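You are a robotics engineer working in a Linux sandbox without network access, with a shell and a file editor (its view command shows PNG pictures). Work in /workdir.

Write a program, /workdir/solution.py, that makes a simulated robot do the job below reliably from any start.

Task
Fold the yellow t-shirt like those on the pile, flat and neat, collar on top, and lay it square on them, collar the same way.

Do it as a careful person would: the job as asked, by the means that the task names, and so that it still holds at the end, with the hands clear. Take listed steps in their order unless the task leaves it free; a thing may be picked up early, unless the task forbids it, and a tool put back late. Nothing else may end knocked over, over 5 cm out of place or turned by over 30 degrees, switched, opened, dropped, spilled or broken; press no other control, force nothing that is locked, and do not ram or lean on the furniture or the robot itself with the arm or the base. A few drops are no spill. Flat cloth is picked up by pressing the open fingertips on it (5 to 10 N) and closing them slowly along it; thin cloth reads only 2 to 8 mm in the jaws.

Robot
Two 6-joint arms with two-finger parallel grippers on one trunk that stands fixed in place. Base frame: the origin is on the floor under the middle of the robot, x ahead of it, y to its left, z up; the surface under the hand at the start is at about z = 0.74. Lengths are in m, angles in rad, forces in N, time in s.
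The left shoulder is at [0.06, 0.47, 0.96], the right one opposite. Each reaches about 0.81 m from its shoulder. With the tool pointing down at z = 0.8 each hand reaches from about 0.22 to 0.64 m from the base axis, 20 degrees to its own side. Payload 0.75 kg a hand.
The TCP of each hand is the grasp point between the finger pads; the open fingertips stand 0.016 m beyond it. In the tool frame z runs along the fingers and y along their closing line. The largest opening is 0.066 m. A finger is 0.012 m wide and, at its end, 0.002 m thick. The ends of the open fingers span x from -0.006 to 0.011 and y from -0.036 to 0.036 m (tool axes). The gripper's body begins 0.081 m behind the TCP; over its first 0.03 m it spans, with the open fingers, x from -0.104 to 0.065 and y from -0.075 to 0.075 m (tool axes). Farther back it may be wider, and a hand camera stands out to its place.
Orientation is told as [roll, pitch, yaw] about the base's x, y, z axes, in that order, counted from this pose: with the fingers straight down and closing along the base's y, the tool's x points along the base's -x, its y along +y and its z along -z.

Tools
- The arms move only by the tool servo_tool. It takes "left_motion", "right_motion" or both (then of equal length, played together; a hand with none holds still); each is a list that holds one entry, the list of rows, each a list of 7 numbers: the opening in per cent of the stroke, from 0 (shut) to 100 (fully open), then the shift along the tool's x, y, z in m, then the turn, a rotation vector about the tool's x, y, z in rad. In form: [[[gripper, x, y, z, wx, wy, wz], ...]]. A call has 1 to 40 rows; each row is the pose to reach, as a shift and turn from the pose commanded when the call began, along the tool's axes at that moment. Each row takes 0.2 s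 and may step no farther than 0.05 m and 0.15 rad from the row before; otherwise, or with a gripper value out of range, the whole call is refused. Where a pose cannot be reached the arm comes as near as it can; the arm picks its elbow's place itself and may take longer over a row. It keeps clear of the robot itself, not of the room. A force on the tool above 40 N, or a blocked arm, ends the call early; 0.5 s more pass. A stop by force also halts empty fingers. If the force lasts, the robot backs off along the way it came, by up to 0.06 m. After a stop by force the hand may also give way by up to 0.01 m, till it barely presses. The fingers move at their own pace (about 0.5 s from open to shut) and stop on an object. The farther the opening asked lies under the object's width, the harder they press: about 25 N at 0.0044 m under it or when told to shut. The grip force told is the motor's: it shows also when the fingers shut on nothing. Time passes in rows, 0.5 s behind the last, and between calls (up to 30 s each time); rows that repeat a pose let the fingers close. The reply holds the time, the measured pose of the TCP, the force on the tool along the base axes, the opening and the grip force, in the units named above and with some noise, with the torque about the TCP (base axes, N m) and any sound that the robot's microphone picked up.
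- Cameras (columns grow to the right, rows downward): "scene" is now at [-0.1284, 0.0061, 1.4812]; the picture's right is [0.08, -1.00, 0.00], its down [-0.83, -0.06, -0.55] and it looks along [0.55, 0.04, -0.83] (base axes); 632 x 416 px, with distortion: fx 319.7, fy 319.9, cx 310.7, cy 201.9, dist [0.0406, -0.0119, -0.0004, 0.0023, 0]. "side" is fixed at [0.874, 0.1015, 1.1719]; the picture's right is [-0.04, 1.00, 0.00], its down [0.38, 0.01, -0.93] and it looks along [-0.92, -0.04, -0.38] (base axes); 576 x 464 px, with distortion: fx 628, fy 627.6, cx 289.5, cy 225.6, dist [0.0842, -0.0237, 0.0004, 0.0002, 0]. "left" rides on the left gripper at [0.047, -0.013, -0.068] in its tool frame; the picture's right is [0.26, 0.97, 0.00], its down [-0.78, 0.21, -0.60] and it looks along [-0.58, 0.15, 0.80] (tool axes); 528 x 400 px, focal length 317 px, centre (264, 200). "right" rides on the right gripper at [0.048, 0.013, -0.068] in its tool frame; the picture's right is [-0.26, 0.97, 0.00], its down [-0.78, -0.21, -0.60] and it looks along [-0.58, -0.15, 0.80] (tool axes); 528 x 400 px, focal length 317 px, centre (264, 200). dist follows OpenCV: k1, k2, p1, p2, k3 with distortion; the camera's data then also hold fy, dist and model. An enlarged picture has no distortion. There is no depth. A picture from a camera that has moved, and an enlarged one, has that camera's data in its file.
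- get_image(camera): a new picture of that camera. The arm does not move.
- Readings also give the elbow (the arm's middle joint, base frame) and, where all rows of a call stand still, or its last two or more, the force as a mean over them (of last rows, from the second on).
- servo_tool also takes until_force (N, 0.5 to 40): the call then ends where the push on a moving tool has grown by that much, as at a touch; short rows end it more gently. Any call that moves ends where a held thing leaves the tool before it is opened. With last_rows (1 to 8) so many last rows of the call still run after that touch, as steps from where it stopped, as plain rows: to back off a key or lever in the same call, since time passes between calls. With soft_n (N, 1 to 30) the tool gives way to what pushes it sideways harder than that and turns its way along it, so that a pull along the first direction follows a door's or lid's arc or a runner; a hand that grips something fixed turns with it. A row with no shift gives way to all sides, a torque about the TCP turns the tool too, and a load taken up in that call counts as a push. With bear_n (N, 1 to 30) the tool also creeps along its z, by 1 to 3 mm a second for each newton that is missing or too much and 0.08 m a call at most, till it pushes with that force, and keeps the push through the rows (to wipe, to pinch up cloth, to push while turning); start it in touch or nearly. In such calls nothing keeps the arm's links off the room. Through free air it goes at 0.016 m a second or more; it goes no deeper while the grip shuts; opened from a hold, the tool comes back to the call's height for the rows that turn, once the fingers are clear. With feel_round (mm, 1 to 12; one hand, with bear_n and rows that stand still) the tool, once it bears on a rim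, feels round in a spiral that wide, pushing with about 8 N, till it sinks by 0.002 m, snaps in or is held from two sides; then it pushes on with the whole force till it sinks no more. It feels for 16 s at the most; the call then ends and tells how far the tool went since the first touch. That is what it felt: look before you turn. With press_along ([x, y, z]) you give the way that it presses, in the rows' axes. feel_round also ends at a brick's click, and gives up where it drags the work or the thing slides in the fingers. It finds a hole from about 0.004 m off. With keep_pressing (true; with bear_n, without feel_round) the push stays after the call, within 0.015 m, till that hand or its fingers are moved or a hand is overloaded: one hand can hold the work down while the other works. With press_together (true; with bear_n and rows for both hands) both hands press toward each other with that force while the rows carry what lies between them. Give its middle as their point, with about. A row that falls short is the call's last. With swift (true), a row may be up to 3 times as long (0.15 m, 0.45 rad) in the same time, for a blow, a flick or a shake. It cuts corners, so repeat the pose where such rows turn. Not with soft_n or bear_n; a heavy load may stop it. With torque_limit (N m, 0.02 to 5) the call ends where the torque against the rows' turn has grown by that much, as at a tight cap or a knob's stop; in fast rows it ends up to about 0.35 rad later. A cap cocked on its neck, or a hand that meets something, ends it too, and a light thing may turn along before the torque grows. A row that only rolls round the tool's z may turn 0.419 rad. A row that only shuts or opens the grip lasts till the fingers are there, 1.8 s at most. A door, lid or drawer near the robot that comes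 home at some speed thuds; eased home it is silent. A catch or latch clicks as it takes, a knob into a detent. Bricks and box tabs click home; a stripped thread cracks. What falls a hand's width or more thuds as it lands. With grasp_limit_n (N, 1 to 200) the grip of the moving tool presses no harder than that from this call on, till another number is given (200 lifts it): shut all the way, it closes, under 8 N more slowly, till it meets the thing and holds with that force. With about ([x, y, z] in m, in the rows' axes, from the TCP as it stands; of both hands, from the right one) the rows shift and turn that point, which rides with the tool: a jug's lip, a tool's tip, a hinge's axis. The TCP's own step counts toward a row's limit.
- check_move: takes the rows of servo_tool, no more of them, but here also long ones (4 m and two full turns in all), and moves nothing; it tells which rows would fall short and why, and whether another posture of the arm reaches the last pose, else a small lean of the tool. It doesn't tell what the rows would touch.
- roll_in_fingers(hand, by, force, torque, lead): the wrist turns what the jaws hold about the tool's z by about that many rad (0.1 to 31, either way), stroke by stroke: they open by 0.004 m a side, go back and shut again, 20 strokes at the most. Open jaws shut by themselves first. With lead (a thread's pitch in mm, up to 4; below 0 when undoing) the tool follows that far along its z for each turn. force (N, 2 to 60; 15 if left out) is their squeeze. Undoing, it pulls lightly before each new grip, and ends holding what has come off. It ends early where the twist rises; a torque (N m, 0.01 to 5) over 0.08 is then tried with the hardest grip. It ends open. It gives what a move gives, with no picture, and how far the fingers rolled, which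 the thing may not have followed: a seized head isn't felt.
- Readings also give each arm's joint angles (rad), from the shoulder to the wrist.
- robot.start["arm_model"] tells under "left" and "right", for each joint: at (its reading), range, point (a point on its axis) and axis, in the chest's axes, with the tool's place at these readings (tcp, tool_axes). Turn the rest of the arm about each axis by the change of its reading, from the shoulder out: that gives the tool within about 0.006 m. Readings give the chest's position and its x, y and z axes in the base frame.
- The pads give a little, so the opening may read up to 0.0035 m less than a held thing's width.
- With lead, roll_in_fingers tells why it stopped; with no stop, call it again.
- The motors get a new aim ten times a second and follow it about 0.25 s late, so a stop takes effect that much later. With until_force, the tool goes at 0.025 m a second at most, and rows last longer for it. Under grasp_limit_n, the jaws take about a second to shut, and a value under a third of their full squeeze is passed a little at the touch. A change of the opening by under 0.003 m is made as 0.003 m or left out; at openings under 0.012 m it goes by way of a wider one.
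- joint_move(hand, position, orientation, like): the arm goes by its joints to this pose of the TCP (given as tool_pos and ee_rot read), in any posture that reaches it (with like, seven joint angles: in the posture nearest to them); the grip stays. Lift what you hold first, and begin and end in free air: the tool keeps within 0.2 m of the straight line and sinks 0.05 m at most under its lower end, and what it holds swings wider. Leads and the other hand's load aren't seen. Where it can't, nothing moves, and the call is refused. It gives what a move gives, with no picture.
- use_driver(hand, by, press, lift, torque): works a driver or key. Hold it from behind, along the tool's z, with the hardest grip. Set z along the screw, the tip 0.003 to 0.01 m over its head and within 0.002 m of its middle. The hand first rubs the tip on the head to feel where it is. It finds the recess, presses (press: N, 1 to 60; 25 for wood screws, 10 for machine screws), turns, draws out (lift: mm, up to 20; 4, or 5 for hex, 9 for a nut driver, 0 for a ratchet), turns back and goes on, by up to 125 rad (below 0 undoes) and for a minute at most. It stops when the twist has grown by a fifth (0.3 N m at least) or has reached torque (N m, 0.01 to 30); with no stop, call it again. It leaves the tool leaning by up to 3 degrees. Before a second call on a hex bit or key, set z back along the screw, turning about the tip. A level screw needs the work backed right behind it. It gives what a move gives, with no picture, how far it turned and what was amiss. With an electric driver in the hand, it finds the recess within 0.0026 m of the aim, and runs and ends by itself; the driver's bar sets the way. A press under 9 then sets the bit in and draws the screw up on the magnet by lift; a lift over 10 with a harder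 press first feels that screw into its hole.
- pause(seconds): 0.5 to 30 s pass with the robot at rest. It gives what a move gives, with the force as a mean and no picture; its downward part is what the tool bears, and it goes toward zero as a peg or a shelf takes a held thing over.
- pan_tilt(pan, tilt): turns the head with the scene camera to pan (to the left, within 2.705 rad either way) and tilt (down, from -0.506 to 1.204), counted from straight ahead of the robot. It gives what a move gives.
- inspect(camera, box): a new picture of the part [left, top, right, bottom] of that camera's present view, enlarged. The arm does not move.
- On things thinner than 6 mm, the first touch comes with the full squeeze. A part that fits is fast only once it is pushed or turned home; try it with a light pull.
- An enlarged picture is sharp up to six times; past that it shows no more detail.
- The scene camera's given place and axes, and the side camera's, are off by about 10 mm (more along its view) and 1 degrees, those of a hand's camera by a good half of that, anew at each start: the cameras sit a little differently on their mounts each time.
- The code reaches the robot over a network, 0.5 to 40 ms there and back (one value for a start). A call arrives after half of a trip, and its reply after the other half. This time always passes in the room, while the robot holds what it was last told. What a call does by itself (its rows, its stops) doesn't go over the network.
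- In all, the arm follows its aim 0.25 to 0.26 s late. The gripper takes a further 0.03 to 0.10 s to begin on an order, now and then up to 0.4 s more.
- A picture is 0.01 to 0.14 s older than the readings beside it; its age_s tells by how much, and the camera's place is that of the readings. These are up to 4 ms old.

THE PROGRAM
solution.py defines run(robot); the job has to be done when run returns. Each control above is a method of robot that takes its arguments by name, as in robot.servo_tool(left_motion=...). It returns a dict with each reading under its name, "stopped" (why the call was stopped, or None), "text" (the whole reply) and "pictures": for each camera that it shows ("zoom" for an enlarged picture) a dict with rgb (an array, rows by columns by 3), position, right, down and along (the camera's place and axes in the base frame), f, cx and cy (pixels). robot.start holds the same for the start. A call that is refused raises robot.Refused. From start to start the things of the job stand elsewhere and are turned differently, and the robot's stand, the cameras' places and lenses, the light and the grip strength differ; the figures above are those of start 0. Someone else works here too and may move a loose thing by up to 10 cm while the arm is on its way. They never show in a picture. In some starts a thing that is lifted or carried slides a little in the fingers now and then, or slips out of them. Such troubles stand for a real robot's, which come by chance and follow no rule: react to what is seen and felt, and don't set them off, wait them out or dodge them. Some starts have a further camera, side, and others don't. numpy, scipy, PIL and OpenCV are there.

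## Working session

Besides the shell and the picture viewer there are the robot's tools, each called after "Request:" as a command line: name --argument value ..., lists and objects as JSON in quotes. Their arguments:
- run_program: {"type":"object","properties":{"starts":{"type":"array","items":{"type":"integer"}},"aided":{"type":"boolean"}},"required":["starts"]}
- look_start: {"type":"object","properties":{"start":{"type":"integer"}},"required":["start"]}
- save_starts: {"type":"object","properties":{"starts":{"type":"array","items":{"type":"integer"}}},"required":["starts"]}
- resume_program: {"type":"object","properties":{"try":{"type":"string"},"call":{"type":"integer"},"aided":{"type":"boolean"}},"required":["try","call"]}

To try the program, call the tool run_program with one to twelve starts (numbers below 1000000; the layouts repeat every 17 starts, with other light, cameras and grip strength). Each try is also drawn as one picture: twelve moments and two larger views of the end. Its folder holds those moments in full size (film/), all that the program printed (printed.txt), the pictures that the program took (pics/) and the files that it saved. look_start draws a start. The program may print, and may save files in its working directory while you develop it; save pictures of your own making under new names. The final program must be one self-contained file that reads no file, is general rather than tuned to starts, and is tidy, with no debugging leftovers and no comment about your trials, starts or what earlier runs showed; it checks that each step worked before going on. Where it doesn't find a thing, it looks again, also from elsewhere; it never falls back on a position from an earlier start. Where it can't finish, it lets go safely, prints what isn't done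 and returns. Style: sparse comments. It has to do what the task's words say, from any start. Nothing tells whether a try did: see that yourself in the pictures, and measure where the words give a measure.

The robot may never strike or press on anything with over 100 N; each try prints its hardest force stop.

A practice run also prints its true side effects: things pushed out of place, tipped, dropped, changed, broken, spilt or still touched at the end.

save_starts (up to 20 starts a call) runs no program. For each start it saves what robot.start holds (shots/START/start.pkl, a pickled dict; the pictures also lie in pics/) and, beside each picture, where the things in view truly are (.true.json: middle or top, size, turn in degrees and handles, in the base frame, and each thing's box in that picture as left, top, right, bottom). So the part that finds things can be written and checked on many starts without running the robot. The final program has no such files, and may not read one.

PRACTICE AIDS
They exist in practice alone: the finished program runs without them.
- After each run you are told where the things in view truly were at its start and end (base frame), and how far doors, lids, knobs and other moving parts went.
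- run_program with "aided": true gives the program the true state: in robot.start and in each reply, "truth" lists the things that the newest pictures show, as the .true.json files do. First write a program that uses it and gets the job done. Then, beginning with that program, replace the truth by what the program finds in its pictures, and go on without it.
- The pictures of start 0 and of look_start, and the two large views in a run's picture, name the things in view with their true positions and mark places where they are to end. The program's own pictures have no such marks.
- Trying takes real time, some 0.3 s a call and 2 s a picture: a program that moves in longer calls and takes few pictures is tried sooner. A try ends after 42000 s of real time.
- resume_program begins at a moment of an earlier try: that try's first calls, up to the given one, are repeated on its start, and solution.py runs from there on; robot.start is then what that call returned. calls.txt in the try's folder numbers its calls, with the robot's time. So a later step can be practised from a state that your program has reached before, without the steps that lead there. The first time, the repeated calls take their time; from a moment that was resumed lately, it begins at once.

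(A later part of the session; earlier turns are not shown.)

```bash
cd /workdir/dev; cat core.py shape.py
```

```text
from contextlib import suppress

import cv2
import numpy as np
from scipy.optimize import least_squares
from scipy.spatial import cKDTree
from scipy.spatial.transform import Rotation as Rot
from scipy.stats import theilslopes

HANDS = ('left', 'right')
SIDE = {'left': 1.0, 'right': -1.0}
DOWN = np.diag([-1.0, 1.0, -1.0])
UP = np.array([0.0, 0.0, 1.0])
TABLE = 0.74
PILE_TOP = TABLE + 0.042


class Setback(Exception):
    """A step has not worked."""


def A(*v):
    return np.array(v, float)


def unit(v):
    v = np.asarray(v, float)
    return v / (np.linalg.norm(v) + 1e-12)


def heading(v):
    return np.arctan2(v[1], v[0])


def way(angle):
    return A(np.cos(angle), np.sin(angle))


def wrap(angle):
    return (angle + np.pi) % (2 * np.pi) - np.pi


def turn(v):
    return Rot.from_rotvec(v).as_matrix()


def tool(yaw=0.0, lean=(0.0, 0.0)):
    """Fingers down, turned by yaw, then their tips leaned toward the level vector lean (rad)."""
    return turn([lean[1], -lean[0], 0]) @ turn([0, 0, yaw]) @ DOWN


def edge_tool(h, yaw, tilt, roll=0.0):
    """Fingers tilted from the hand's own side across the heading yaw, one above the other unless rolled."""
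    return tool(yaw + roll, tilt * way(yaw - SIDE[h] * np.pi / 2))


def project(cam, pts):
    q = np.asarray(pts, float) - cam['position']
    z = q @ cam['along']
    x, y = q @ cam['right'] / z, q @ cam['down'] / z
    if cam.get('dist') is not None:
        k1, k2, p1, p2, k3 = cam['dist']
        r = np.minimum(x * x + y * y, 2.5)
        g = 1 + r * (k1 + r * (k2 + r * k3))
        x, y = x * g + 2 * p1 * x * y + p2 * (r + 2 * x * x), y * g + p1 * (r + 2 * y * y) + 2 * p2 * x * y
    return np.stack([cam['f'] * x + cam['cx'], cam.get('fy', cam['f']) * y + cam['cy']], -1)


def rays(cam, px):
    px = np.asarray(px, float)
    K = np.array([[cam['f'], 0, cam['cx']], [0, cam.get('fy', cam['f']), cam['cy']], [0, 0, 1]])
    d = cam.get('dist')
    n = cv2.undistortPoints(px.reshape(-1, 1, 2), K, None if d is None else np.asarray(d, float)).reshape(px.shape)
    return n[..., :1] * cam['right'] + n[..., 1:] * cam['down'] + cam['along']


def on_plane(cam, px, z):
    d = rays(cam, px)
    return cam['position'] + d * ((z - cam['position'][2]) / d[..., 2:])


def shoulder(h):
    return A(0.06, 0.47 * SIDE[h], 0.96)


def misreading(h, p, R, zeros):
    """Shift and turn of the tool from its reading, for these errors in the zeros of the arm's first five joints."""
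    root, wrist = shoulder(h), p - 0.2 * R[:, 2]
    across = unit(np.cross(UP, wrist - root))
    raised = np.arccos(min(np.linalg.norm(wrist - root) / 0.606, 1))
    elbow = root + 0.306 * turn(-raised * across) @ unit(wrist - root)
    forearm = unit(wrist - elbow)
    axes = A(UP, across, across, forearm, unit(np.cross(forearm, R[:, 2])))
    return zeros @ np.cross(axes, p - A(root, root, elbow, wrist, wrist)), zeros @ axes


def slack(h, p, R):
    """How far (m) the wrist stays inside the arm's reach at this tool pose."""
    w = p - 0.2 * R[:, 2] - shoulder(h)
    droop = max(0.0, 0.16 - np.arctan2(w[2], np.hypot(w[0], w[1])))
    return min(0.588, 0.6 * np.cos(droop)) - np.linalg.norm(w)


def outward(h, p):
    return unit(p[:2] - shoulder(h)[:2])


def in_reach(h, p, R):
    """R, leaned away from the shoulder by as little as brings p into reach."""
    if slack(h, p, R) >= 0:
        return R
    out = unit(p - shoulder(h))
    axis = unit(np.cross(R[:, 2], out))
    lo, hi = 0.0, np.arccos(np.clip(R[:, 2] @ out, -1, 1))
    for _ in range(12):
        mid = (lo + hi) / 2
        lo, hi = (lo, mid) if slack(h, p, turn(axis * mid) @ R) >= 0 else (mid, hi)
    return turn(axis * hi) @ R


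BODY = np.array([[0.075, 0.03, -0.055], [0.075, -0.03, -0.055], [-0.104, 0.03, -0.081], [-0.104, -0.03, -0.081],
                 [0.02, 0.075, -0.081], [0.02, -0.075, -0.081], [-0.04, 0.075, -0.081], [-0.04, -0.075, -0.081],
                 [0, 0.04, 0.016], [0, -0.04, 0.016]])


def platform_gap(p, R):
    q = p + BODY @ R.T
    return np.maximum(q[:, 0] - 0.185, q[:, 2] - 0.845).min()


def pinch_pose(h, xy, yaw, z=TABLE):
    """TCP pose with both fingertips level on xy, turned as nearly to yaw as the reach allows."""
    home = heading(outward(h, xy))
    yaw = home + (yaw - home + np.pi / 2) % np.pi - np.pi / 2
    best = None
    for dy in sorted(np.arange(-2.4, 2.41, 0.08), key=abs):
        y = yaw + dy
        if abs(y - home) > 1.9 or (best and best[0] < abs(dy)):
            continue
        for lean in sorted(np.arange(-0.45, 0.76, 0.05), key=abs):
            R = tool(y, lean * way(y))
            p = A(xy[0], xy[1], z + 0.008 * abs(np.sin(lean))) - 0.016 * R[:, 2]
            s = min(slack(h, p, R), slack(h, p + A(0, 0, 0.05), R), platform_gap(p - 0.03 * UP, R) - 0.008)
            cost = abs(dy) + abs(lean) * 0.8 + 100 * max(0, -s)
            if best is None or cost < best[0]:
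                best = (cost, p, R)
            if s >= 0:
                break
    return best[1:]


def pinch_yaw(h, xy, yaw):
    R = pinch_pose(h, xy, yaw)[1]
    return heading([R[1, 1], -R[0, 1]])


def no_longer(v, most):
    return v * min(1.0, most / (np.linalg.norm(v) + 1e-12))


class Arms:
    """Moves the hands by their true poses, which differ from the readings by the errors of the joints' zeros."""

    def __init__(self, robot):
        self.robot = robot
        self.r = robot.start
        self.zeros = {h: np.zeros(5) for h in HANDS}
        self.sent = {h: self.reading(h) for h in HANDS}
        self.grip = {h: 100.0 for h in HANDS}

    def reading(self, h):
        return np.array(self.r[h + '_tool_pos']), Rot.from_euler('xyz', self.r[h + '_ee_rot']).as_matrix() @ DOWN

    def true(self, h, p, R):
        shift, twist = misreading(h, p, R, self.zeros[h])
        return p + shift, turn(twist) @ R

    def as_read(self, h, p, R):
        guess = p, R
        for _ in range(3):
            shift, twist = misreading(h, *guess, self.zeros[h])
            guess = p - shift, turn(-twist) @ R
        return guess

    def pose(self, h):
        return self.true(h, *self.reading(h))

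    def pos(self, h):
        return self.pose(h)[0]

    def aim(self, h):
        return self.true(h, *self.sent[h])

    def astray(self, h):
        (p, R), (q, S) = self.reading(h), self.sent[h]
        return np.linalg.norm(p - q) > 0.03 or Rot.from_matrix(R.T @ S).magnitude() > 0.08

    def flipped(self, h):
        return self.r[h + '_joint angles'][5] < 0 or abs(self.r[h + '_joint angles'][4]) > 2

    def unflip(self, h, p):
        """Goes to p by the joints, fingers down, in the posture in which the arm began."""
        with suppress(self.robot.Refused):
            self.r = self.robot.joint_move(hand=h, position=p.tolist(), orientation=[0, 0, 0], like=self.robot.start[h + '_joint angles'])
        self.sent[h] = self.reading(h)

    def orders(self, h, path, scale):
        """The path as the motors have to read it, with no step longer than a row allows."""
        p, R = self.sent[h]
        for *pose, grip in path:
            q, S = self.as_read(h, *pose)
            p, R = p + no_longer(q - p, 0.0495 * scale), R @ turn(no_longer(Rot.from_matrix(R.T @ S).as_rotvec(), 0.148 * scale))
            yield p, R, grip

    def play(self, paths, **kw):
        """paths: hand -> equally long lists of (position, rotation, opening). Gives whether they were played to the end."""
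        paths = {h: list(self.orders(h, path, 3 if kw.get('swift') else 1)) for h, path in paths.items()}
        while all(paths.values()):
            rows = {h: np.array([[g, *self.sent[h][1].T @ (p - self.sent[h][0]), *Rot.from_matrix(self.sent[h][1].T @ R).as_rotvec()]
                                 for p, R, g in path[:40]]) for h, path in paths.items()}
            n = min(np.r_[np.linalg.norm(r[:, 4:], axis=1) > 2.6, True].argmax() for r in rows.values())
            began = self.r['t']
            self.r = self.robot.servo_tool(**{h + '_motion': [r[:n].tolist()] for h, r in rows.items()}, **kw)
            for h, path in paths.items():
                self.sent[h], self.grip[h] = path[n - 1][:2], path[n - 1][2]
            paths = {h: path[n:] for h, path in paths.items()}
            if self.r['t'] - began < 0.2 * n + 0.4 and not self.r['stopped']: log('SHORT', n, self.r['t'] - began, self.r['text'][-300:])  #D
            if self.r['stopped'] or self.r['t'] - began < 0.2 * n + 0.4:
                self.sent.update({h: self.reading(h) for h in paths})
                return False
        return True

    def go(self, legs, step=0.046, **kw):
        """legs: list of {hand: (position, rotation, opening)}; None keeps a value. A leg may hold 'step' or 'rows'."""
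        if isinstance(legs, dict):
            legs = [legs]
        hands = [h for h in HANDS if any(h in leg for leg in legs)]
        now = {h: (*self.aim(h), self.grip[h]) for h in hands}
        paths = {h: [] for h in hands}
        spin = 0.4 if kw.get('swift') else 0.133
        for leg in legs:
            to = {h: tuple(n if v is None else v for v, n in zip((*leg.get(h, ()), None, None, None), now[h])) for h in hands}
            w = {h: Rot.from_matrix(now[h][1].T @ to[h][1]).as_rotvec() for h in hands}

            def at(h, t):
                p = now[h][0] + t * (to[h][0] - now[h][0])
                return p, in_reach(h, p, now[h][1] @ turn(t * w[h])), now[h][2] + t * (to[h][2] - now[h][2])

            ts = np.linspace(0, 1, 25)
            cost = np.full(24, leg.get('rows', 1) / 24.0)
            for h in hands:
                fine = [at(h, t) for t in ts]
                fine[0] = now[h]
                ang = Rot.from_matrix([u[1].T @ v[1] for u, v in zip(fine, fine[1:])]).magnitude()
                cost = np.maximum(cost, np.maximum(ang / leg.get('spin', spin), np.linalg.norm(to[h][0] - now[h][0]) / 24 / leg.get('step', step)))
            total = np.r_[0, np.cumsum(cost)]
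            n = int(np.ceil(total[-1] - 1e-6))
            for h in hands:
                paths[h] += [at(h, t) for t in np.interp(np.arange(1, n + 1) / n * total[-1], total, ts)]
            now = {h: paths[h][-1] for h in hands}
        return self.play(paths, **kw)


# Half the outline of the shirt lying flat: along it from the back of the neck, and across it.
HALF = A([0, 0], [0.013, 0.053], [-0.033, 0.137], [-0.104, 0.249], [-0.188, 0.195], [-0.175, 0.16], [-0.415, 0.158])
CUFF, HEM = HALF[3], HALF[6]
SHAPE = np.vstack([HALF, HALF[:0:-1] * (1, -1)])
FOLDED = A(0.229, 0.189)
BOX = A([0.5, 0.5], [-0.5, 0.5], [-0.5, -0.5], [0.5, -0.5])


def traced(corners, gap=0.012):
    """Points along a polygon that runs anticlockwise, and their outward normals."""
    points, normals = [], []
    for a, b in zip(corners, np.roll(corners, -1, 0)):
        n = max(1, round(np.linalg.norm(b - a) / gap))
        points += [a + (b - a) * (k + 0.5) / n for k in range(n)]
        normals += [unit(A(b[1] - a[1], a[0] - b[0]))] * n
    return np.array(points), np.array(normals)


RIM, RIM_OUT = traced(SHAPE)
TOP, BOTTOM = RIM[:, 0] > -0.24, RIM[:, 0] < -0.29
SHOULDERS = (RIM[:, 0] > -0.065) & (abs(RIM[:, 1]) < 0.185)
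YOKE = (RIM[:, 0] > -0.04) & (abs(RIM[:, 1]) < 0.11)


def spin(angle):
    return A([np.cos(angle), -np.sin(angle)], [np.sin(angle), np.cos(angle)])


class Frame:
    """A place and direction on the table."""

    def __init__(self, origin, angle):
        self.origin, self.angle = np.asarray(origin, float), float(wrap(angle))

    def __call__(self, local):
        return self.origin + np.asarray(local, float) @ spin(self.angle).T

    def local(self, xy):
        return (np.asarray(xy, float) - self.origin) @ spin(self.angle)


class Match:
    """The pose in which a part of the flat shirt's outline best fits the outline that is seen."""

    def __init__(self, view, part, guess=None):
        self.view = view
        self.tree = cKDTree(np.c_[view.edge, 0.02 * view.normal])
        guesses = [Frame(guess(A(u, 0)), guess.angle) for u in (0, -0.01, -0.02)] if guess else self.guesses(part)
        self.frame = max((self.refined(f, part) for f in guesses), key=lambda f: self.near(f)[0][part].sum())
        self.fit = self.near(self.frame)[0]
        self.score = self.fit[part].mean()

    def guesses(self, part):
        found, view = [], self.view
        edge, normal = view.edge[::3], view.normal[::3]
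        for angle in np.arange(0, 2 * np.pi, 0.1):
            i, j = np.nonzero(RIM_OUT[part] @ spin(angle).T @ normal.T > 0.93)
            cell = np.floor((edge[j] - (RIM[part] @ spin(angle).T)[i] - view.centre) / 0.008 + 80).astype(int).clip(0, 159)
            votes = cv2.GaussianBlur(np.bincount(cell @ (160, 1), minlength=160 * 160).reshape(160, 160).astype(np.float32), (0, 0), 1)
            found.append((votes.max(), Frame(view.centre + (np.array(divmod(votes.argmax(), 160)) - 79.5) * 0.008, angle)))
        return [frame for _, frame in sorted(found, key=lambda f: -f[0])[:14]]

    def near(self, frame):
        gap, j = self.tree.query(np.c_[frame(RIM), 0.02 * RIM_OUT @ spin(frame.angle).T])
        return np.exp(-(gap / 0.014) ** 4), self.view.edge[j]

    def refined(self, frame, part):
        for _ in range(8):
            weight, seen = self.near(frame)
            weight = np.sqrt(weight * part)
            miss = ((frame.local(seen) - RIM) * RIM_OUT).sum(1)
            rate = np.c_[RIM_OUT, RIM[:, 0] * RIM_OUT[:, 1] - RIM[:, 1] * RIM_OUT[:, 0]] * weight[:, None]
            move = np.linalg.solve(rate.T @ rate + np.diag([0.3, 0.3, 0.01]), rate.T @ (miss * weight))
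            frame = Frame(frame(move[:2]), frame.angle + move[2])
        return frame


def rectangle(mask, about=None):
    """Frame and size of the rectangle that an area fills; it points along the longer side, or nearest to about."""
    points = GRID[mask]
    angles = np.arange(-np.pi / 2, np.pi / 2, 0.01) if about is None else about + np.arange(-0.75, 0.75, 0.01)
    spans = np.array([np.diff(np.percentile(points[::3] @ spin(a), (2, 98), axis=0), axis=0)[0] for a in angles])
    angle = angles[np.argmin(spans.prod(1) + (about is None) * (spans[:, 0] < spans[:, 1]))]
    lo, hi = np.percentile(points @ spin(angle), (0.2, 99.8), axis=0)
    return Frame(spin(angle) @ (lo + hi) / 2, angle), hi - lo + 2 * RES


def gap_to(frame, xy):
    """How far points lie outside the pile with this frame; inside it is below zero."""
    out = abs(frame.local(xy)) - FOLDED / 2
    return np.linalg.norm(np.maximum(out, 0), axis=-1) + np.minimum(out.max(-1), 0)


def reach_out(view, frame, side, station, band=0.01):
    """How far the cloth reaches to one side (1 or -1) of the frame's axis at a station along it."""
    u, v = frame.local(view.edge).T
    return (side * v)[abs(u - station) < band].max(initial=0)


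def centred(view, frame):
    """The frame, moved onto the middle line of the shirt whose sides are folded in."""
    stations = np.arange(-0.05, -0.37, -0.02)
    slope, offset = theilslopes([(reach_out(view, frame, 1, u) - reach_out(view, frame, -1, u)) / 2 for u in stations], stations, method='joint')[:2]
    return Frame(frame(A(0, offset)), frame.angle + slope)


class Pile:
    """The top shirt of the pile: its frame points from its middle to its collar."""

    def __init__(self, im, table):
        pale, plain = paleness(im), table & ~colours(im)[0]
        ground = np.median(pale[plain])
        core = biggest(opened(plain & (pale > 0.45 * ground + 0.55 * np.percentile(pale[plain], 99)), 4))
        self.found = core.sum() * RES ** 2 > 0.012
        if self.found:
            white = np.median(im[core], 0)
            mask = hull(biggest(opened(plain & (pale > 0.45 * ground + 0.55 * paleness(white)), 1), core))
            self.frame, self.size = rectangle(mask)
            picture = self.frame.local(GRID[opened(mask & (im[..., 2] * white[0] < 0.82 * im[..., 0] * white[2]), 2)])
            self.found = len(picture) > 100 and (abs(self.size - FOLDED) < 0.035).all()
            log('   pile size', self.size.round(3), len(picture))  #D
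        if self.found and picture[:, 0].mean() > 0:
            self.frame = Frame(self.frame.origin, self.frame.angle + np.pi)


class Bundle:
    """The folded shirt: its frame points from its middle to its collar, roughly toward the angle about."""

    def __init__(self, view, about):
        self.mask = biggest(view.mask & hull(biggest(opened(view.yellow & view.mask, 2))))
        self.edge = outline(self.mask)
        self.frame, self.size = rectangle(self.mask, about)
        self.leaf = self.frame.local(GRID[view.leaf & ~near_to(~self.mask, 10)])

    def flaw(self):
        stations = np.arange(0.015 - self.size[0] / 2, self.size[0] / 2 - 0.03, 0.01)
        sides = [[reach_out(self, self.frame, s, u, 0.005) for u in stations] for s in (1, -1)]
        fill = self.mask.sum() * RES ** 2 / self.size.prod()
        log('   bundle', self.frame.origin.round(3), round(np.degrees(self.frame.angle)), self.size.round(3), 'fill', round(fill, 3), 'out', [round(max(s) - np.median(s), 3) for s in sides], 'leaf', len(self.leaf), self.leaf.mean(0).round(3) if len(self.leaf) else '')  #D
        if (abs(self.size - FOLDED) > 0.024).any():
            return 'the folded shirt is not the size of the others'
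        if fill < 0.85 or max(max(side) - np.median(side) for side in sides) > 0.014:
            return 'the folded shirt is not square'
        if len(self.leaf) < 5 or abs(self.leaf[:, 1].mean()) > 0.05:
            return 'the front does not show in the middle'
```

```bash
cd /workdir/dev; cat act.py push.py e1.py
```

```text
PARK = {'left': A(0.29, 0.42, 1.08), 'right': A(0.29, -0.5, 1.08)}
STROKE = 0.00066


def low_pose(h, xy, z, R):
    """Pose with the fingertips at xy and z, or as little higher as keeps the gripper clear."""
    for rise in np.arange(0, 0.1, 0.003):
        p = lift(xy, z + rise) - 0.016 * in_reach(h, lift(xy, z + rise + 0.012), R)[:, 2]
        lean = in_reach(h, p, R)
        if (p + BODY[:8] @ lean.T)[:, 2].min() > TABLE + 0.012 and platform_gap(p, lean) > -0.008:
            break
    return p, lean


def give(h, p, R):
    """How far the arm yields to an upward force, in m per N; it is stiffer where the fingers point away from it."""
    return np.linalg.norm(p[:2] - shoulder(h)[:2]) ** 2 / (250 + 280 * max(0.0, R[:2, 2] @ outward(h, p)))


def nearest_yaw(h, xy, yaw):
    """Of the two yaws that close along the same line, the one that twists the wrist less."""
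    home = heading(outward(h, xy))
    return home + (yaw - home + np.pi / 2) % np.pi - np.pi / 2


class Hands:
    """Picking up, carrying and laying down cloth."""

    def __init__(self, robot):
        self.robot = robot
        self.arms = Arms(robot)
        self.yaw = {h: 0.0 for h in HANDS}
        self.held = ()
        self.park(opening=0)
        self.eyes = Eyes(robot)

    def park(self, hands=HANDS, opening=60):
        a = self.arms
        for step in (0.12, 0.06, 0.03):
            rise = {}
            for h in hands:
                p, R = a.aim(h)
                rise[h] = (lift(p[:2] - np.clip(0.04 - slack(h, p, R), 0, 0.04) * outward(h, p), max(p[2], 0.87)),)
            if a.go([{**rise, 'step': step / 2}, {h: (PARK[h], tool(), opening) for h in hands}], step=step, swift=True):
                if not any(a.astray(h) for h in hands):
                    break
            st(a, 'PARK STOP')  #D
            a.sent.update({h: a.reading(h) for h in hands if a.astray(h)})
        for h in hands:
            if a.flipped(h) or np.linalg.norm(a.pos(h) - PARK[h]) > 0.06 or Rot.from_matrix(a.pose(h)[1] @ DOWN).magnitude() > 0.3:
                log('FLIPPED', a.r[h + '_joint angles'])  #D
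                a.unflip(h, PARK[h])

    def calibrate(self):
        """Watches the fingertips in upright and tilted poses, to learn the errors of the camera and of the joints."""
        a, eyes, seen = self.arms, self.eyes, []
        stops = [{h: (A(x, SIDE[h] * y), tool()) for h in HANDS} for x, y in ((0.3, 0.4), (0.58, 0.4), (0.33, 0.14), (0.57, 0.2))]
        upright = [(h, (lift(xy, 0.8), R)) for stop in stops for h, (xy, R) in stop.items()]
        stops += [{h: (A(x, SIDE[h] * 0.09), edge_tool(h, 0.0, 1.0, SIDE[h] * roll)) for h in HANDS} for x, roll in ((0.64, 2.0), (0.47, 1.4))]
        stops += [{h: (A(0.4, SIDE[h] * 0.3), tool(0.0, A(-0.45, 0))) for h in HANDS}]
        for stop in stops:
            a.go({h: (*low_pose(h, xy, 0.875, R), 0) for h, (xy, R) in stop.items()}, step=0.08, swift=True)
            a.go({h: (a.aim(h)[0] - 0.015 * UP,) for h in HANDS})
            for h in HANDS:
                p, R = a.reading(h)
                cam = eyes.zoom([p + A(0, 0.1, -0.06), p + A(0, -0.1, -0.06), p + 0.12 * UP])
                px, tip = fingertip(cam, eyes.wide, p, R), p + R @ FINGERTIP
                if px is not None and np.linalg.norm(on_plane(cam, px, tip[2]) - tip) < 0.085:
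                    seen.append((h, (p, R), cam, px))
        a.zeros = eyes.calibrate(seen, upright)
        self.park()
        eyes.find_table()

    def tip(self, h):
        p, R = self.arms.pose(h)
        return (p + 0.016 * R[:, 2])[:2]

    def tip_height(self, h):
        p, R = self.arms.pose(h)
        return p[2] + 0.016 * R[2, 2]

    def lag(self, h):
        return (self.arms.pos(h) - self.arms.aim(h)[0]).clip(-0.02, 0.02)

    def empty(self, h):
        return not 0.0006 <= self.arms.r[h + '_width'] < 0.025

    def place(self, h, xy, z, R=None):
        return low_pose(h, xy, z, tool(self.yaw[h]) if R is None else R)

    def carry(self, legs, **kw):
        a = self.arms
        if not a.go(legs, **kw):
            st(a, 'STOP')  #D
            raise Setback('a move was stopped')
        if any(self.empty(h) for h in self.held):
            st(a, 'LOST')  #D
            raise Setback('the cloth slipped')

    def touch_down(self, poses, opening, force=10.5, hover=0.04, again=False):
        """Brings the open hands down on poses (hand -> (position, rotation)); gives the positions that press with the force."""
        a = self.arms
        above = [] if again else [{h: (p + (hover + 0.07) * UP, R, opening / STROKE) for h, (p, R) in poses.items()}]
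        self.carry(above + [{**{h: (p + hover * UP, R, opening / STROKE) for h, (p, R) in poses.items()}, 'step': 0.04}], step=0.1, swift=True)
        soft = {h: give(h, *poses[h]) for h in poses}
        aim = {h: p - self.lag(h) * (1, 1, 0) - 0.8 * force * soft[h] * UP for h, (p, R) in poses.items()}
        for _ in range(8):
            if not a.go({h: (aim[h],) for h in poses}, step=0.025):
                st(a, 'TOUCH STOP')  #D
                aim = {h: lift(aim[h], a.pos(h)[2]) for h in poses}
            st(a, 'down', poses)  #D
            felt = {h: a.r[h + '_force'][2] for h in poses}
            if any(felt[h] < 4.5 and a.pos(h)[2] - aim[h][2] > 0.033 for h in poses):
                raise Setback('a hand cannot get down there')
            for h in poses:
                aim[h] = aim[h] - (max(force - felt[h], -10) * soft[h] + 0.003 * (felt[h] < 4.5)) * UP
            if min(felt.values()) > max(force - 3.5, 5.0):
                break
        return aim

    def pinch(self, holds, toward, opening=0.036, hover=0.04, rise=0.04, ground=TABLE):
        """holds: hand -> (point, yaw). Presses the open fingertips on the cloth there and shuts them.

        A hand that comes up empty tries again a little nearer to the point toward."""
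        a = self.arms
        for attempt in range(3):
            poses = {h: pinch_pose(h, xy, yaw, ground) for h, (xy, yaw) in holds.items()}
            for h, (p, R) in poses.items():
                home = heading(outward(h, p))
                self.yaw[h] = home + wrap(heading([R[1, 1], -R[0, 1]]) - home)
            aim = self.touch_down(poses, opening, 10.5 + 1.5 * attempt, hover, attempt > 0)
            top = {h: lift(aim[h], a.pos(h)[2] + rise + 0.01) for h in poses}
            a.go([{h: (aim[h],) for h in poses}] + [{h: (aim[h] + 0.0012 * k * UP, None, 0) for h in poses} for k in (-1, 0, -1, 0, 1)] +
                 [{h: (top[h],) for h in poses}])
            st(a, 'shut', poses)  #D
            self.held = tuple(h for h in HANDS if (h in self.held or h in poses) and not self.empty(h))
            holds = {h: (xy + 0.007 * unit(toward - xy), yaw) for h, (xy, yaw) in holds.items() if self.empty(h)}
            if not holds:
                return
        raise Setback('the fingers came up empty')

    def nip(self, holds, opening, tilt, thick):
        """holds: hand -> (point on an edge, level direction into the cloth). Gives the thinner hold.

        One finger pins the cloth while the other sweeps the edge, with all its layers, up against it."""
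        a, poses, across = self.arms, {}, {}
        for h, (xy, inward) in holds.items():
            foot = lift(xy - 0.009 * inward, TABLE)
            R = in_reach(h, foot + lift(0.6 * opening * inward, 0.02), tool(heading(inward) + SIDE[h] * np.pi / 2, tilt * inward))
            across[h] = R[:, 1] * np.sign(R[:2, 1] @ inward)
            poses[h] = foot + (opening / 2 + 0.002) * across[h] - 0.016 * R[:, 2], R
        aim = self.touch_down(poses, opening, 8.5, 0.045)
        legs = [{h: (aim[h],) for h in poses}]
        for width in np.linspace(opening, 0, 8)[1:]:
            rise = max(0.0, thick - width)
            legs.append({h: (aim[h] + (opening - width) / 2 * across[h] * (1, 1, -1) + rise * (across[h][2] + 0.5) * UP, None, width / STROKE)
                         for h in poses})
        legs += [{h: (legs[-1][h][0] + z * UP,) for h in poses} for z in (0.0012, 0.0024, 0.0036, 0.025)]
        self.carry(legs)
        self.held = tuple(poses)
        st(a, 'nipped', poses)  #D
        return min(a.r[h + '_width'] for h in poses)

    def unclasp(self):
        """Opens the upper fingers and draws the lower ones out from under the cloth."""
        a, self.held = self.arms, ()
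        wide, clear, back = {}, {}, {}
        for h in HANDS:
            p, R = a.aim(h)
            wide[h] = (p + 0.016 * R[:, 1] * np.sign(R[2, 1]), None, 55)
            clear[h] = (wide[h][0] - 0.05 * lift(unit(R[:2, 2]), 0) + 0.008 * UP,)
            back[h] = (clear[h][0] + 0.07 * UP, R @ turn([0, 0, 0.6 * SIDE[h]]))
        a.go([{**wide, 'rows': 3}, {**clear, 'rows': 3}, {h: (clear[h][0] + 0.04 * UP,) for h in HANDS}, back])
        self.park()

    def unnip(self):
        """Opens both hands and lifts them outward off the cloth."""
        a, self.held = self.arms, ()
        legs = [{h: (a.aim(h)[0] + A(-0.3 * out, SIDE[h] * out, up), None, 45) for h in HANDS} for out, up in ((0, 0.008), (0.024, 0.025), (0.034, 0.08))]
        a.go([{**leg, 'rows': rows} for leg, rows in zip(legs, (3, 2, 1))])
        self.park()

    def let_go(self, opening=60, away=(0, 0), hands=None):
        a = self.arms
        hands = hands or self.held or HANDS
        self.held = tuple(h for h in self.held if h not in hands)
        a.go([{h: (None, None, opening) for h in hands},
              {h: (a.aim(h)[0] + lift(away, 0.04),) for h in hands}])
        self.park(hands if self.held else HANDS)

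    def set_down(self, goals):
        """Brings the fingertips to goals (hand -> (point, height, rotation)), making up for the arms' lag."""
        self.carry({h: self.place(h, xy - 0.7 * self.lag(h)[:2].clip(-0.012, 0.012), z - 0.004, R) for h, (xy, z, R) in goals.items()}, step=0.02)
        for h, (xy, z, R) in goals.items(): log('   set down', h, 'off', ((self.tip(h) - xy) * 1000).round(), 'z', self.arms.pos(h)[2])  #D

    def pair(self, mid, z, span, turned=0.0):
        across = way(turned + np.pi / 2)
        legs = {}
        for h in HANDS:
            xy = mid + SIDE[h] * span / 2 * across
            out = outward(h, xy)
            R = tool(heading(out) + np.clip(self.yaw[h] + turned - heading(out), -2.0, 2.0), max(0.0, 2.5 * (z - 1.0)) * out)
            legs[h] = self.place(h, xy, z, R) if z < 0.83 else (lift(xy, z) - 0.016 * R[:, 2], R)
        return legs

    def hold_up(self, mid, z, limit):
        """Lifts what both hands hold and draws it taut between them; gives the span."""
        line = self.tip('left') - self.tip('right')
        span = np.linalg.norm(line)
        for h in HANDS:
            self.yaw[h] -= wrap(heading(line) - np.pi / 2)
        self.carry(self.pair(mid, z, span), step=0.07, swift=True)
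        while True:
            got = np.linalg.norm(self.tip('left') - self.tip('right'))
            log('   span %.3f got %.3f' % (span, got))  #D
            if span - got > 0.018 or span >= limit - 0.008:
                return got
            span = min(span + 0.035, limit)
            self.carry(self.pair(mid, z, span))


def trail(start, end, top, bottom):
    """Way down for the hand of a hanging cloth, so that the cloth lies out taut from start toward end."""
    return [(start + s * (end - start), bottom + h * (top - bottom)) for s, h in ((0.34, 0.72), (0.66, 0.42), (0.89, 0.16), (1.0, 0.0))]


FORWARD_LEAN = 0.45, 0.33, 0.58, 0.16
ANY_LEAN = 0.33, 0.45, 0.16, 0.58, 0.0, -0.16


def as_complex(xy):
    return np.asarray(xy)[..., 0] + 1j * np.asarray(xy)[..., 1]


def as_xy(z):
    return np.stack([np.real(z), np.imag(z)], -1)


class Pushes:
    """Ways to slide the pile with two fingertips on one of its sides; places and directions are complex numbers."""

    def __init__(self, leans, keep_off=()):
        self.leans, self.run_up = np.array(leans), 0.034
        self.keep_off = as_complex(np.reshape(keep_off, (-1, 2)))
        kinds = np.meshgrid(range(4), np.arange(0.015, 0.56, 0.015), np.arange(-3, 3.1, 0.5), np.linspace(-0.07, 0.07, 5))
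        side, length, bend, slip = (v.reshape(-1, 1) for v in kinds)
        self.normal, half = 1j ** side, FOLDED[side % 2] / 2
        aside = -0.012 * bend - half * slip
        self.twist = np.exp(1j * length * bend * np.linspace(0, 1, 7))
        steps = np.c_[0 * length, self.twist[:, 1:] + self.twist[:, :-1]] * length / 12
        self.shift = self.normal * (1 + 1j * slip) * np.cumsum(steps, 1)
        self.touch = 0.004 - half + 1j * (aside + slip * length * np.linspace(-0.5, 0.5, 7)).clip(-0.042, 0.042)
        strain = (0.0007 * bend ** 2 + 0.5 * slip ** 2) * np.sqrt(length) + 0.4 * np.maximum(abs(aside) - 0.05, 0)
        self.cost = (0.008 + 0.02 * length + strain)[:, 0]

    def tracks(self, place, facing):
        """For each push from this pose: the pile's places and facings, the fingertips' places and the ways they face."""
        places, facings = place + facing * self.shift, facing * self.twist
        normals = facings * self.normal
        tips = places + normals * self.touch
        return places, facings, np.c_[tips[:, 0] - self.run_up * normals[:, 0], tips], np.c_[normals[:, 0], normals]

    def lean(self, h, tips, normals, margin=0.0):
        """The best lean that the fingers can keep along each track, or nan where the hand cannot follow it."""
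        lean, tips, normals = self.leans, tips[..., None], normals[..., None]
        wrist = abs(tips - 0.216 * np.sin(lean) * normals - (0.06 + 0.47j * SIDE[h]))
        rear = tips.real - (0.12 * np.sin(lean) + 0.075 * np.cos(lean)) * normals.real - 0.06 * abs(normals.imag)
        room = np.minimum(np.minimum(wrist - 0.19, 0.586 - 0.03 * np.maximum(lean - 0.4, 0) - wrist), rear - 0.19 - 0.015 * normals.real)
        fine = (room > margin).all(-2)
        return np.where(fine.any(-1), lean[fine.argmax(-1)], np.nan)

    def costs(self, place, facing, margin=0.0):
        places, facings, tips, normals = self.tracks(place, facing)
        corners = places[..., None] + facings[..., None] * as_complex(BOX * FOLDED)
        room = np.minimum(corners.real - 0.19, 0.7 - abs(corners.imag)).min(-1)
        stray = 0.012 + 0.06 * np.minimum(abs(self.shift), 0.3)
        for point in self.keep_off:
            local = (point - places) / facings
            room = np.minimum(room, np.maximum(abs(local.real) - FOLDED[0] / 2, abs(local.imag) - FOLDED[1] / 2) - stray)
        blocked = np.maximum(np.minimum(room[:, 0], 0) - room.min(1), 0)
        able = {h: np.isfinite(self.lean(h, tips, normals, margin)) for h in HANDS}
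        return self.cost + 3 * blocked + ~(able['left'] | able['right']), able['right']

    def first(self, frame, goal):
        """The first of the one or two pushes that best bring the pile to the goal: its hand and its stations."""
        aim = np.exp(1j * goal.angle)

        def miss(place, facing):
            return np.c_[as_xy(place) - goal.origin, 0.11 * np.angle(facing / aim)]

        start = as_complex(frame.origin), np.exp(1j * frame.angle)
        places, facings, tips, normals = self.tracks(*start)
        cost, by_right = self.costs(*start)
        left = miss(places[:, -1], facings[:, -1])
        rest = np.minimum((left ** 2).sum(1) / 0.04, 0.03 + 0.2 * np.linalg.norm(left * (2, 1, 1), axis=1))
        facing = aim / self.twist[:, -1:]
        place = as_complex(goal.origin) - facing * self.shift[:, -1:]
        second = self.costs(place, facing, 0.015)[0]
        usable = second < 0.05
        if usable.sum() > 8:
            gap, j = cKDTree(miss(place[usable, 0], facing[usable, 0])).query(left, 8, distance_upper_bound=0.05)
            rest = np.minimum(rest, (gap ** 2 / 0.04 + np.r_[second[usable], 0][j]).min(1) + (abs(self.shift[:, -1]) < 0.04))
        i = np.argmin(cost + rest)
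        if cost[i] > 1:
            raise Setback('no hand can push the pile')
        h = 'right' if by_right[i] else 'left'
        self.last = places[i, -1], facings[i, -1]  #D
        log('   push', h, 'side', np.angle(self.normal[i, 0], True), 'aside', self.touch[i, 0].imag.round(3), 'slip', np.angle(self.shift[i, 1] / self.normal[i, 0]).round(2), 'to', places[i, -1].round(3), np.angle(facings[i, -1], True).round(), 'cost', cost[i].round(3), rest[i].round(3), self.lean(h, tips[i], normals[i]))  #D
        lean = self.lean(h, tips[i], normals[i])
        early = np.interp(lean, (0.1, 0.33), (0.012, 0)) * np.r_[0, 0, np.linspace(0.2, 1, 6)] * min(1.0, abs(self.shift[i, -1]) / 0.04)
        return h, as_xy(tips[i] - early * normals[i]), np.unwrap(np.angle(normals[i])), lean


import time, json
CENTRES={0: [0.356, 0.144], 1: [0.31, 0.058], 2: [0.432, 0.026], 3: [0.407, 0.064], 4: [0.335, 0.037], 5: [0.369, -0.013], 6: [0.37, 0.004], 7: [0.435, 0.064], 8: [0.367, -0.008], 9: [0.437, 0.112], 10: [0.408, 0.106], 11: [0.479, 0.067], 12: [0.42, 0.076], 13: [0.43, 0.149], 14: [0.363, 0.149], 15: [0.389, 0.153], 16: [0.478, 0.121]}
def layout(robot):
    c=shirt(robot.start)['centre']
    return min(CENTRES,key=lambda s:np.hypot(CENTRES[s][0]-c[0],CENTRES[s][1]-c[1]))
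def shirt(r):
    return next((t for t in r.get('truth',[]) if 'own_corners' in t),None)
def st(a,tag='',hands=HANDS):
    r=a.r; print('%s t=%.1f real=%.0f'%(tag,r['t'],time.time()-T0),r['stopped'] or '',[l for l in r['text'].split('\n') if l.split(':')[0] not in r or 'sound' in l] or '')
    for h in hands: print('    ',h[0],r[h+'_tool_pos'],'err',((a.pos(h)-a.aim(h)[0])*1000).round().astype(int),'rerr %.2f'%Rot.from_matrix(a.pose(h)[1].T@a.aim(h)[1]).magnitude(),'F',r[h+'_force'],'w',r[h+'_width'],r[h+'_finger_force'])
def tr(r):
    t=shirt(r)
    if t: print('     truth',t['own_corners'],'neck',t['neck'],'open',t['lies_open'],'top',t['top_z'],[(q['centre'][:2],q['yaw']) for q in r['truth'] if 'folded' in q['name']])
    return t
def snap(robot,*cams):
    for c in cams: r=robot.get_image(camera=c) if isinstance(c,str) else robot.inspect(camera='scene',box=c)
    return tr(r)
T0=time.time()
import pickle,sys,builtins
LOG=open('log.txt','w',buffering=1)
def log(*a): builtins.print(*a,file=LOG)
_st,_tr=st,tr
def _redir(f):
    def g(*a,**k):
        so=sys.stdout; sys.stdout=LOG
        try: return f(*a,**k)
        finally: sys.stdout=so
    return g
st,tr=_redir(_st),_redir(_tr)
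N=[0]
def shot(job,tag):
    N[0]+=1; r=job.robot.inspect(camera='scene',box=[150,40,560,330]); tr(r)
    cv2.imwrite('v%02d_%s.jpg'%(N[0],tag),r['pictures']['zoom']['rgb'][:,:,::-1])
    if 'side' in job.robot.start.get('pictures',{}):
        cv2.imwrite('w%02d_%s.jpg'%(N[0],tag),job.robot.get_image(camera='side')['pictures']['side']['rgb'][:,:,::-1])
    log('v%02d_%s'%(N[0],tag))
def keep(job,view,tag,marks=()):
    N[0]+=1; name='v%02d_%s'%(N[0],tag)
    R=job.robot.check_move(left_motion=[[[50,0,0,0,0,0,0]]]); T=tr(R)
    cv2.imwrite(name+'_raw.png',view.im[:,:,::-1].astype(np.uint8))
    json.dump({'truth':T,'all':R.get('truth'),'marks':[list(map(float,m)) for m in marks],'fix':job.eyes.fix.tolist()},open(name+'.json','w'))
    log(name,'area %.4f'%view.area)
    return T
def hand_shot(job,h,tag):
    N[0]+=1
    cv2.imwrite('h%02d_%s_%s.jpg'%(N[0],tag,h),job.robot.get_image(camera=h)['pictures'][h]['rgb'][:,:,::-1])

def close(job, tag, hands=HANDS):
    N[0] += 1
    mid = np.mean([job.arms.pos(h) for h in hands], 0)
    cam = job.eyes.zoom([mid + A(0.12, 0.2, 0.03), mid + A(-0.16, -0.18, -0.06)], 4)
    cv2.imwrite('z%02d_%s.jpg' % (N[0], tag), cam['rgb'][:, :, ::-1])
```

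```bash
cd /workdir/runs; for d in 030_start*; do echo "== $d"; awk '/on pile/{print prev; print; p=1} /   bundle/{prev=$0; if(p&&pat){print; p=0; pat=0}} /^PAT/{pat=1}' $d/log.txt | cut -c1-150; grep "   bundle" $d/log.txt | tail -1 | cut -c1-150; done
```

```text
== 030_start137
   bundle [ 0.345 -0.011] 10 [0.219 0.188] fill 0.905 out [np.float64(0.002), np.float64(0.002)] leaf 162 [ 0.005 -0.015]
on pile [ 0.    -0.002] 1 edges [[0.004, -0.002], [-0.003, -0.003]]
   bundle [ 0.343 -0.012] 7 [0.225 0.19 ] fill 0.905 out [np.float64(0.004), np.float64(0.005)] leaf 154 [ 0.002 -0.015]
   bundle [ 0.408 -0.447] 24 [0.223 0.201] fill 0.905 out [np.float64(0.002), np.float64(0.005)] leaf 134 [-0.006 -0.033]
== 030_start138
   bundle [0.351 0.009] 9 [0.217 0.187] fill 0.892 out [np.float64(0.002), np.float64(0.004)] leaf 140 [-0.015 -0.014]
on pile [0.001 0.   ] 3 edges [[0.009, -0.003], [-0.004, -0.001]]
   bundle [0.348 0.011] 10 [0.221 0.19 ] fill 0.895 out [np.float64(0.004), np.float64(0.002)] leaf 142 [-0.015 -0.015]
   bundle [ 0.424 -0.349] 19 [0.219 0.193] fill 0.904 out [np.float64(0.001), np.float64(0.004)] leaf 136 [-0.017 -0.028]
== 030_start140
   bundle [0.349 0.031] -7 [0.226 0.207] fill 0.875 out [np.float64(0.005), np.float64(0.006)] leaf 86 [-0.008 -0.014]
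on pile [ 0.005 -0.   ] -2 edges [[0.004, -0.008], [0.007, 0.008]]
   bundle [0.347 0.03 ] -8 [0.226 0.208] fill 0.891 out [np.float64(0.004), np.float64(0.006)] leaf 104 [-0.009 -0.014]
   bundle [ 0.405 -0.396] 8 [0.225 0.205] fill 0.912 out [np.float64(0.005), np.float64(0.002)] leaf 133 [-0.006 -0.029]
== 030_start142
   bundle [ 0.354 -0.003] 0 [0.224 0.206] fill 0.899 out [np.float64(0.002), np.float64(0.0)] leaf 136 [-0.002 -0.012]
on pile [ 0.007 -0.005] -2 edges [[0.009, -0.013], [0.009, 0.001]]
   bundle [ 0.352 -0.003] -3 [0.222 0.21 ] fill 0.912 out [np.float64(0.003), np.float64(0.003)] leaf 138 [-0.003 -0.012]
   bundle [ 0.397 -0.399] -22 [0.226 0.204] fill 0.91 out [np.float64(0.004), np.float64(0.003)] leaf 149 [ 0.002 -0.018]
== 030_start144
   bundle [ 0.333 -0.001] 2 [0.221 0.206] fill 0.91 out [np.float64(0.003), np.float64(0.002)] leaf 114 [ 0.001 -0.018]
on pile [-0.002 -0.   ] -2 edges [[0.001, -0.009], [-0.003, 0.009]]
   bundle [ 0.33  -0.001] 2 [0.224 0.206] fill 0.924 out [np.float64(0.003), np.float64(0.002)] leaf 123 [-0.001 -0.017]
   bundle [ 0.504 -0.371] 14 [0.224 0.215] fill 0.908 out [np.float64(0.004), np.float64(0.004)] leaf 115 [ 0.001 -0.033]
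== 030_start145
   bundle [ 0.345 -0.002] -1 [0.218 0.197] fill 0.906 out [np.float64(0.002), np.float64(0.003)] leaf 155 [-0.003 -0.011]
on pile [ 0.003 -0.003] -2 edges [[0.008, -0.004], [0.001, 0.002]]
   bundle [ 0.345 -0.001] -1 [0.22  0.203] fill 0.9 out [np.float64(0.003), np.float64(0.004)] leaf 159 [-0.005 -0.011]
   bundle [ 0.39  -0.292] 16 [0.217 0.203] fill 0.91 out [np.float64(0.005), np.float64(0.005)] leaf 156 [-0.004 -0.023]
== 030_start146
   bundle [0.373 0.025] -10 [0.221 0.205] fill 0.908 out [np.float64(0.004), np.float64(0.003)] leaf 141 [-0.01  -0.014]
on pile [-0.002 -0.005] -2 edges [[0.003, -0.013], [-0.002, 0.003]]
   bundle [0.371 0.024] -10 [0.226 0.204] fill 0.917 out [np.float64(0.002), np.float64(0.001)] leaf 149 [-0.011 -0.015]
   bundle [ 0.488 -0.379] 2 [0.229 0.209] fill 0.895 out [np.float64(0.003), np.float64(0.003)] leaf 165 [-0.007 -0.028]
== 030_start147
   bundle [0.349 0.001] 0 [0.214 0.198] fill 0.879 out [np.float64(0.002), np.float64(0.004)] leaf 71 [ 0.    -0.008]
on pile [ 0.    -0.004] -4 edges [[0.009, -0.006], [-0.005, -0.001]]
   bundle [0.348 0.002] 6 [0.221 0.195] fill 0.868 out [np.float64(0.002), np.float64(0.007)] leaf 73 [-0.003 -0.009]
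   bundle [ 0.48  -0.321] -113 [0.235 0.13 ] fill 0.703 out [np.float64(0.001), np.float64(0.019)] leaf 0 
== 030_start148
   bundle [ 0.348 -0.005] 3 [0.224 0.195] fill 0.892 out [np.float64(0.003), np.float64(0.006)] leaf 136 [-0.002 -0.005]
on pile [-0.002  0.   ] 1 edges [[0.002, -0.003], [-0.003, 0.003]]
   bundle [ 0.345 -0.004] 1 [0.227 0.194] fill 0.905 out [np.float64(0.002), np.float64(0.002)] leaf 137 [-0.001 -0.006]
   bundle [ 0.452 -0.363] 2 [0.227 0.199] fill 0.907 out [np.float64(0.003), np.float64(0.002)] leaf 170 [ 0.001 -0.012]
== 030_start149
   bundle [ 0.348 -0.004] 0 [0.22  0.192] fill 0.905 out [np.float64(0.002), np.float64(0.0)] leaf 131 [ 0.002 -0.007]
on pile [-0.007 -0.004] 2 edges [[-0.001, -0.005], [-0.01, -0.004]]
   bundle [ 0.347 -0.006] 2 [0.225 0.195] fill 0.897 out [np.float64(0.002), np.float64(0.004)] leaf 132 [ 0.    -0.007]
   bundle [ 0.489 -0.366] -15 [0.225 0.197] fill 0.899 out [np.float64(0.001), np.float64(0.005)] leaf 140 [ 0.008 -0.011]
== 030_start150
   bundle [0.34  0.058] 3 [0.223 0.194] fill 0.882 out [np.float64(0.005), np.float64(0.001)] leaf 67 [-0.001 -0.016]
on pile [0.002 0.   ] 2 edges [[0.006, -0.002], [0.001, 0.003]]
   bundle [0.338 0.057] 1 [0.223 0.195] fill 0.895 out [np.float64(0.003), np.float64(0.003)] leaf 78 [ 0.    -0.017]
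   bundle [ 0.404 -0.249] 29 [0.221 0.199] fill 0.9 out [np.float64(0.006), np.float64(0.003)] leaf 86 [-0.005 -0.034]
== 030_start152
   bundle [0.341 0.049] -18 [0.22  0.202] fill 0.881 out [np.float64(0.002), np.float64(0.004)] leaf 151 [ 0.002 -0.004]
on pile [ 0.001 -0.007] -4 edges [[0.006, -0.012], [-0.004, 0.004]]
   bundle [0.339 0.048] -21 [0.225 0.201] fill 0.89 out [np.float64(0.002), np.float64(0.004)] leaf 160 [ 0.001 -0.004]
   bundle [ 0.465 -0.301] -13 [0.223 0.196] fill 0.9 out [np.float64(0.003), np.float64(0.005)] leaf 178 [ 0.008 -0.015]
```

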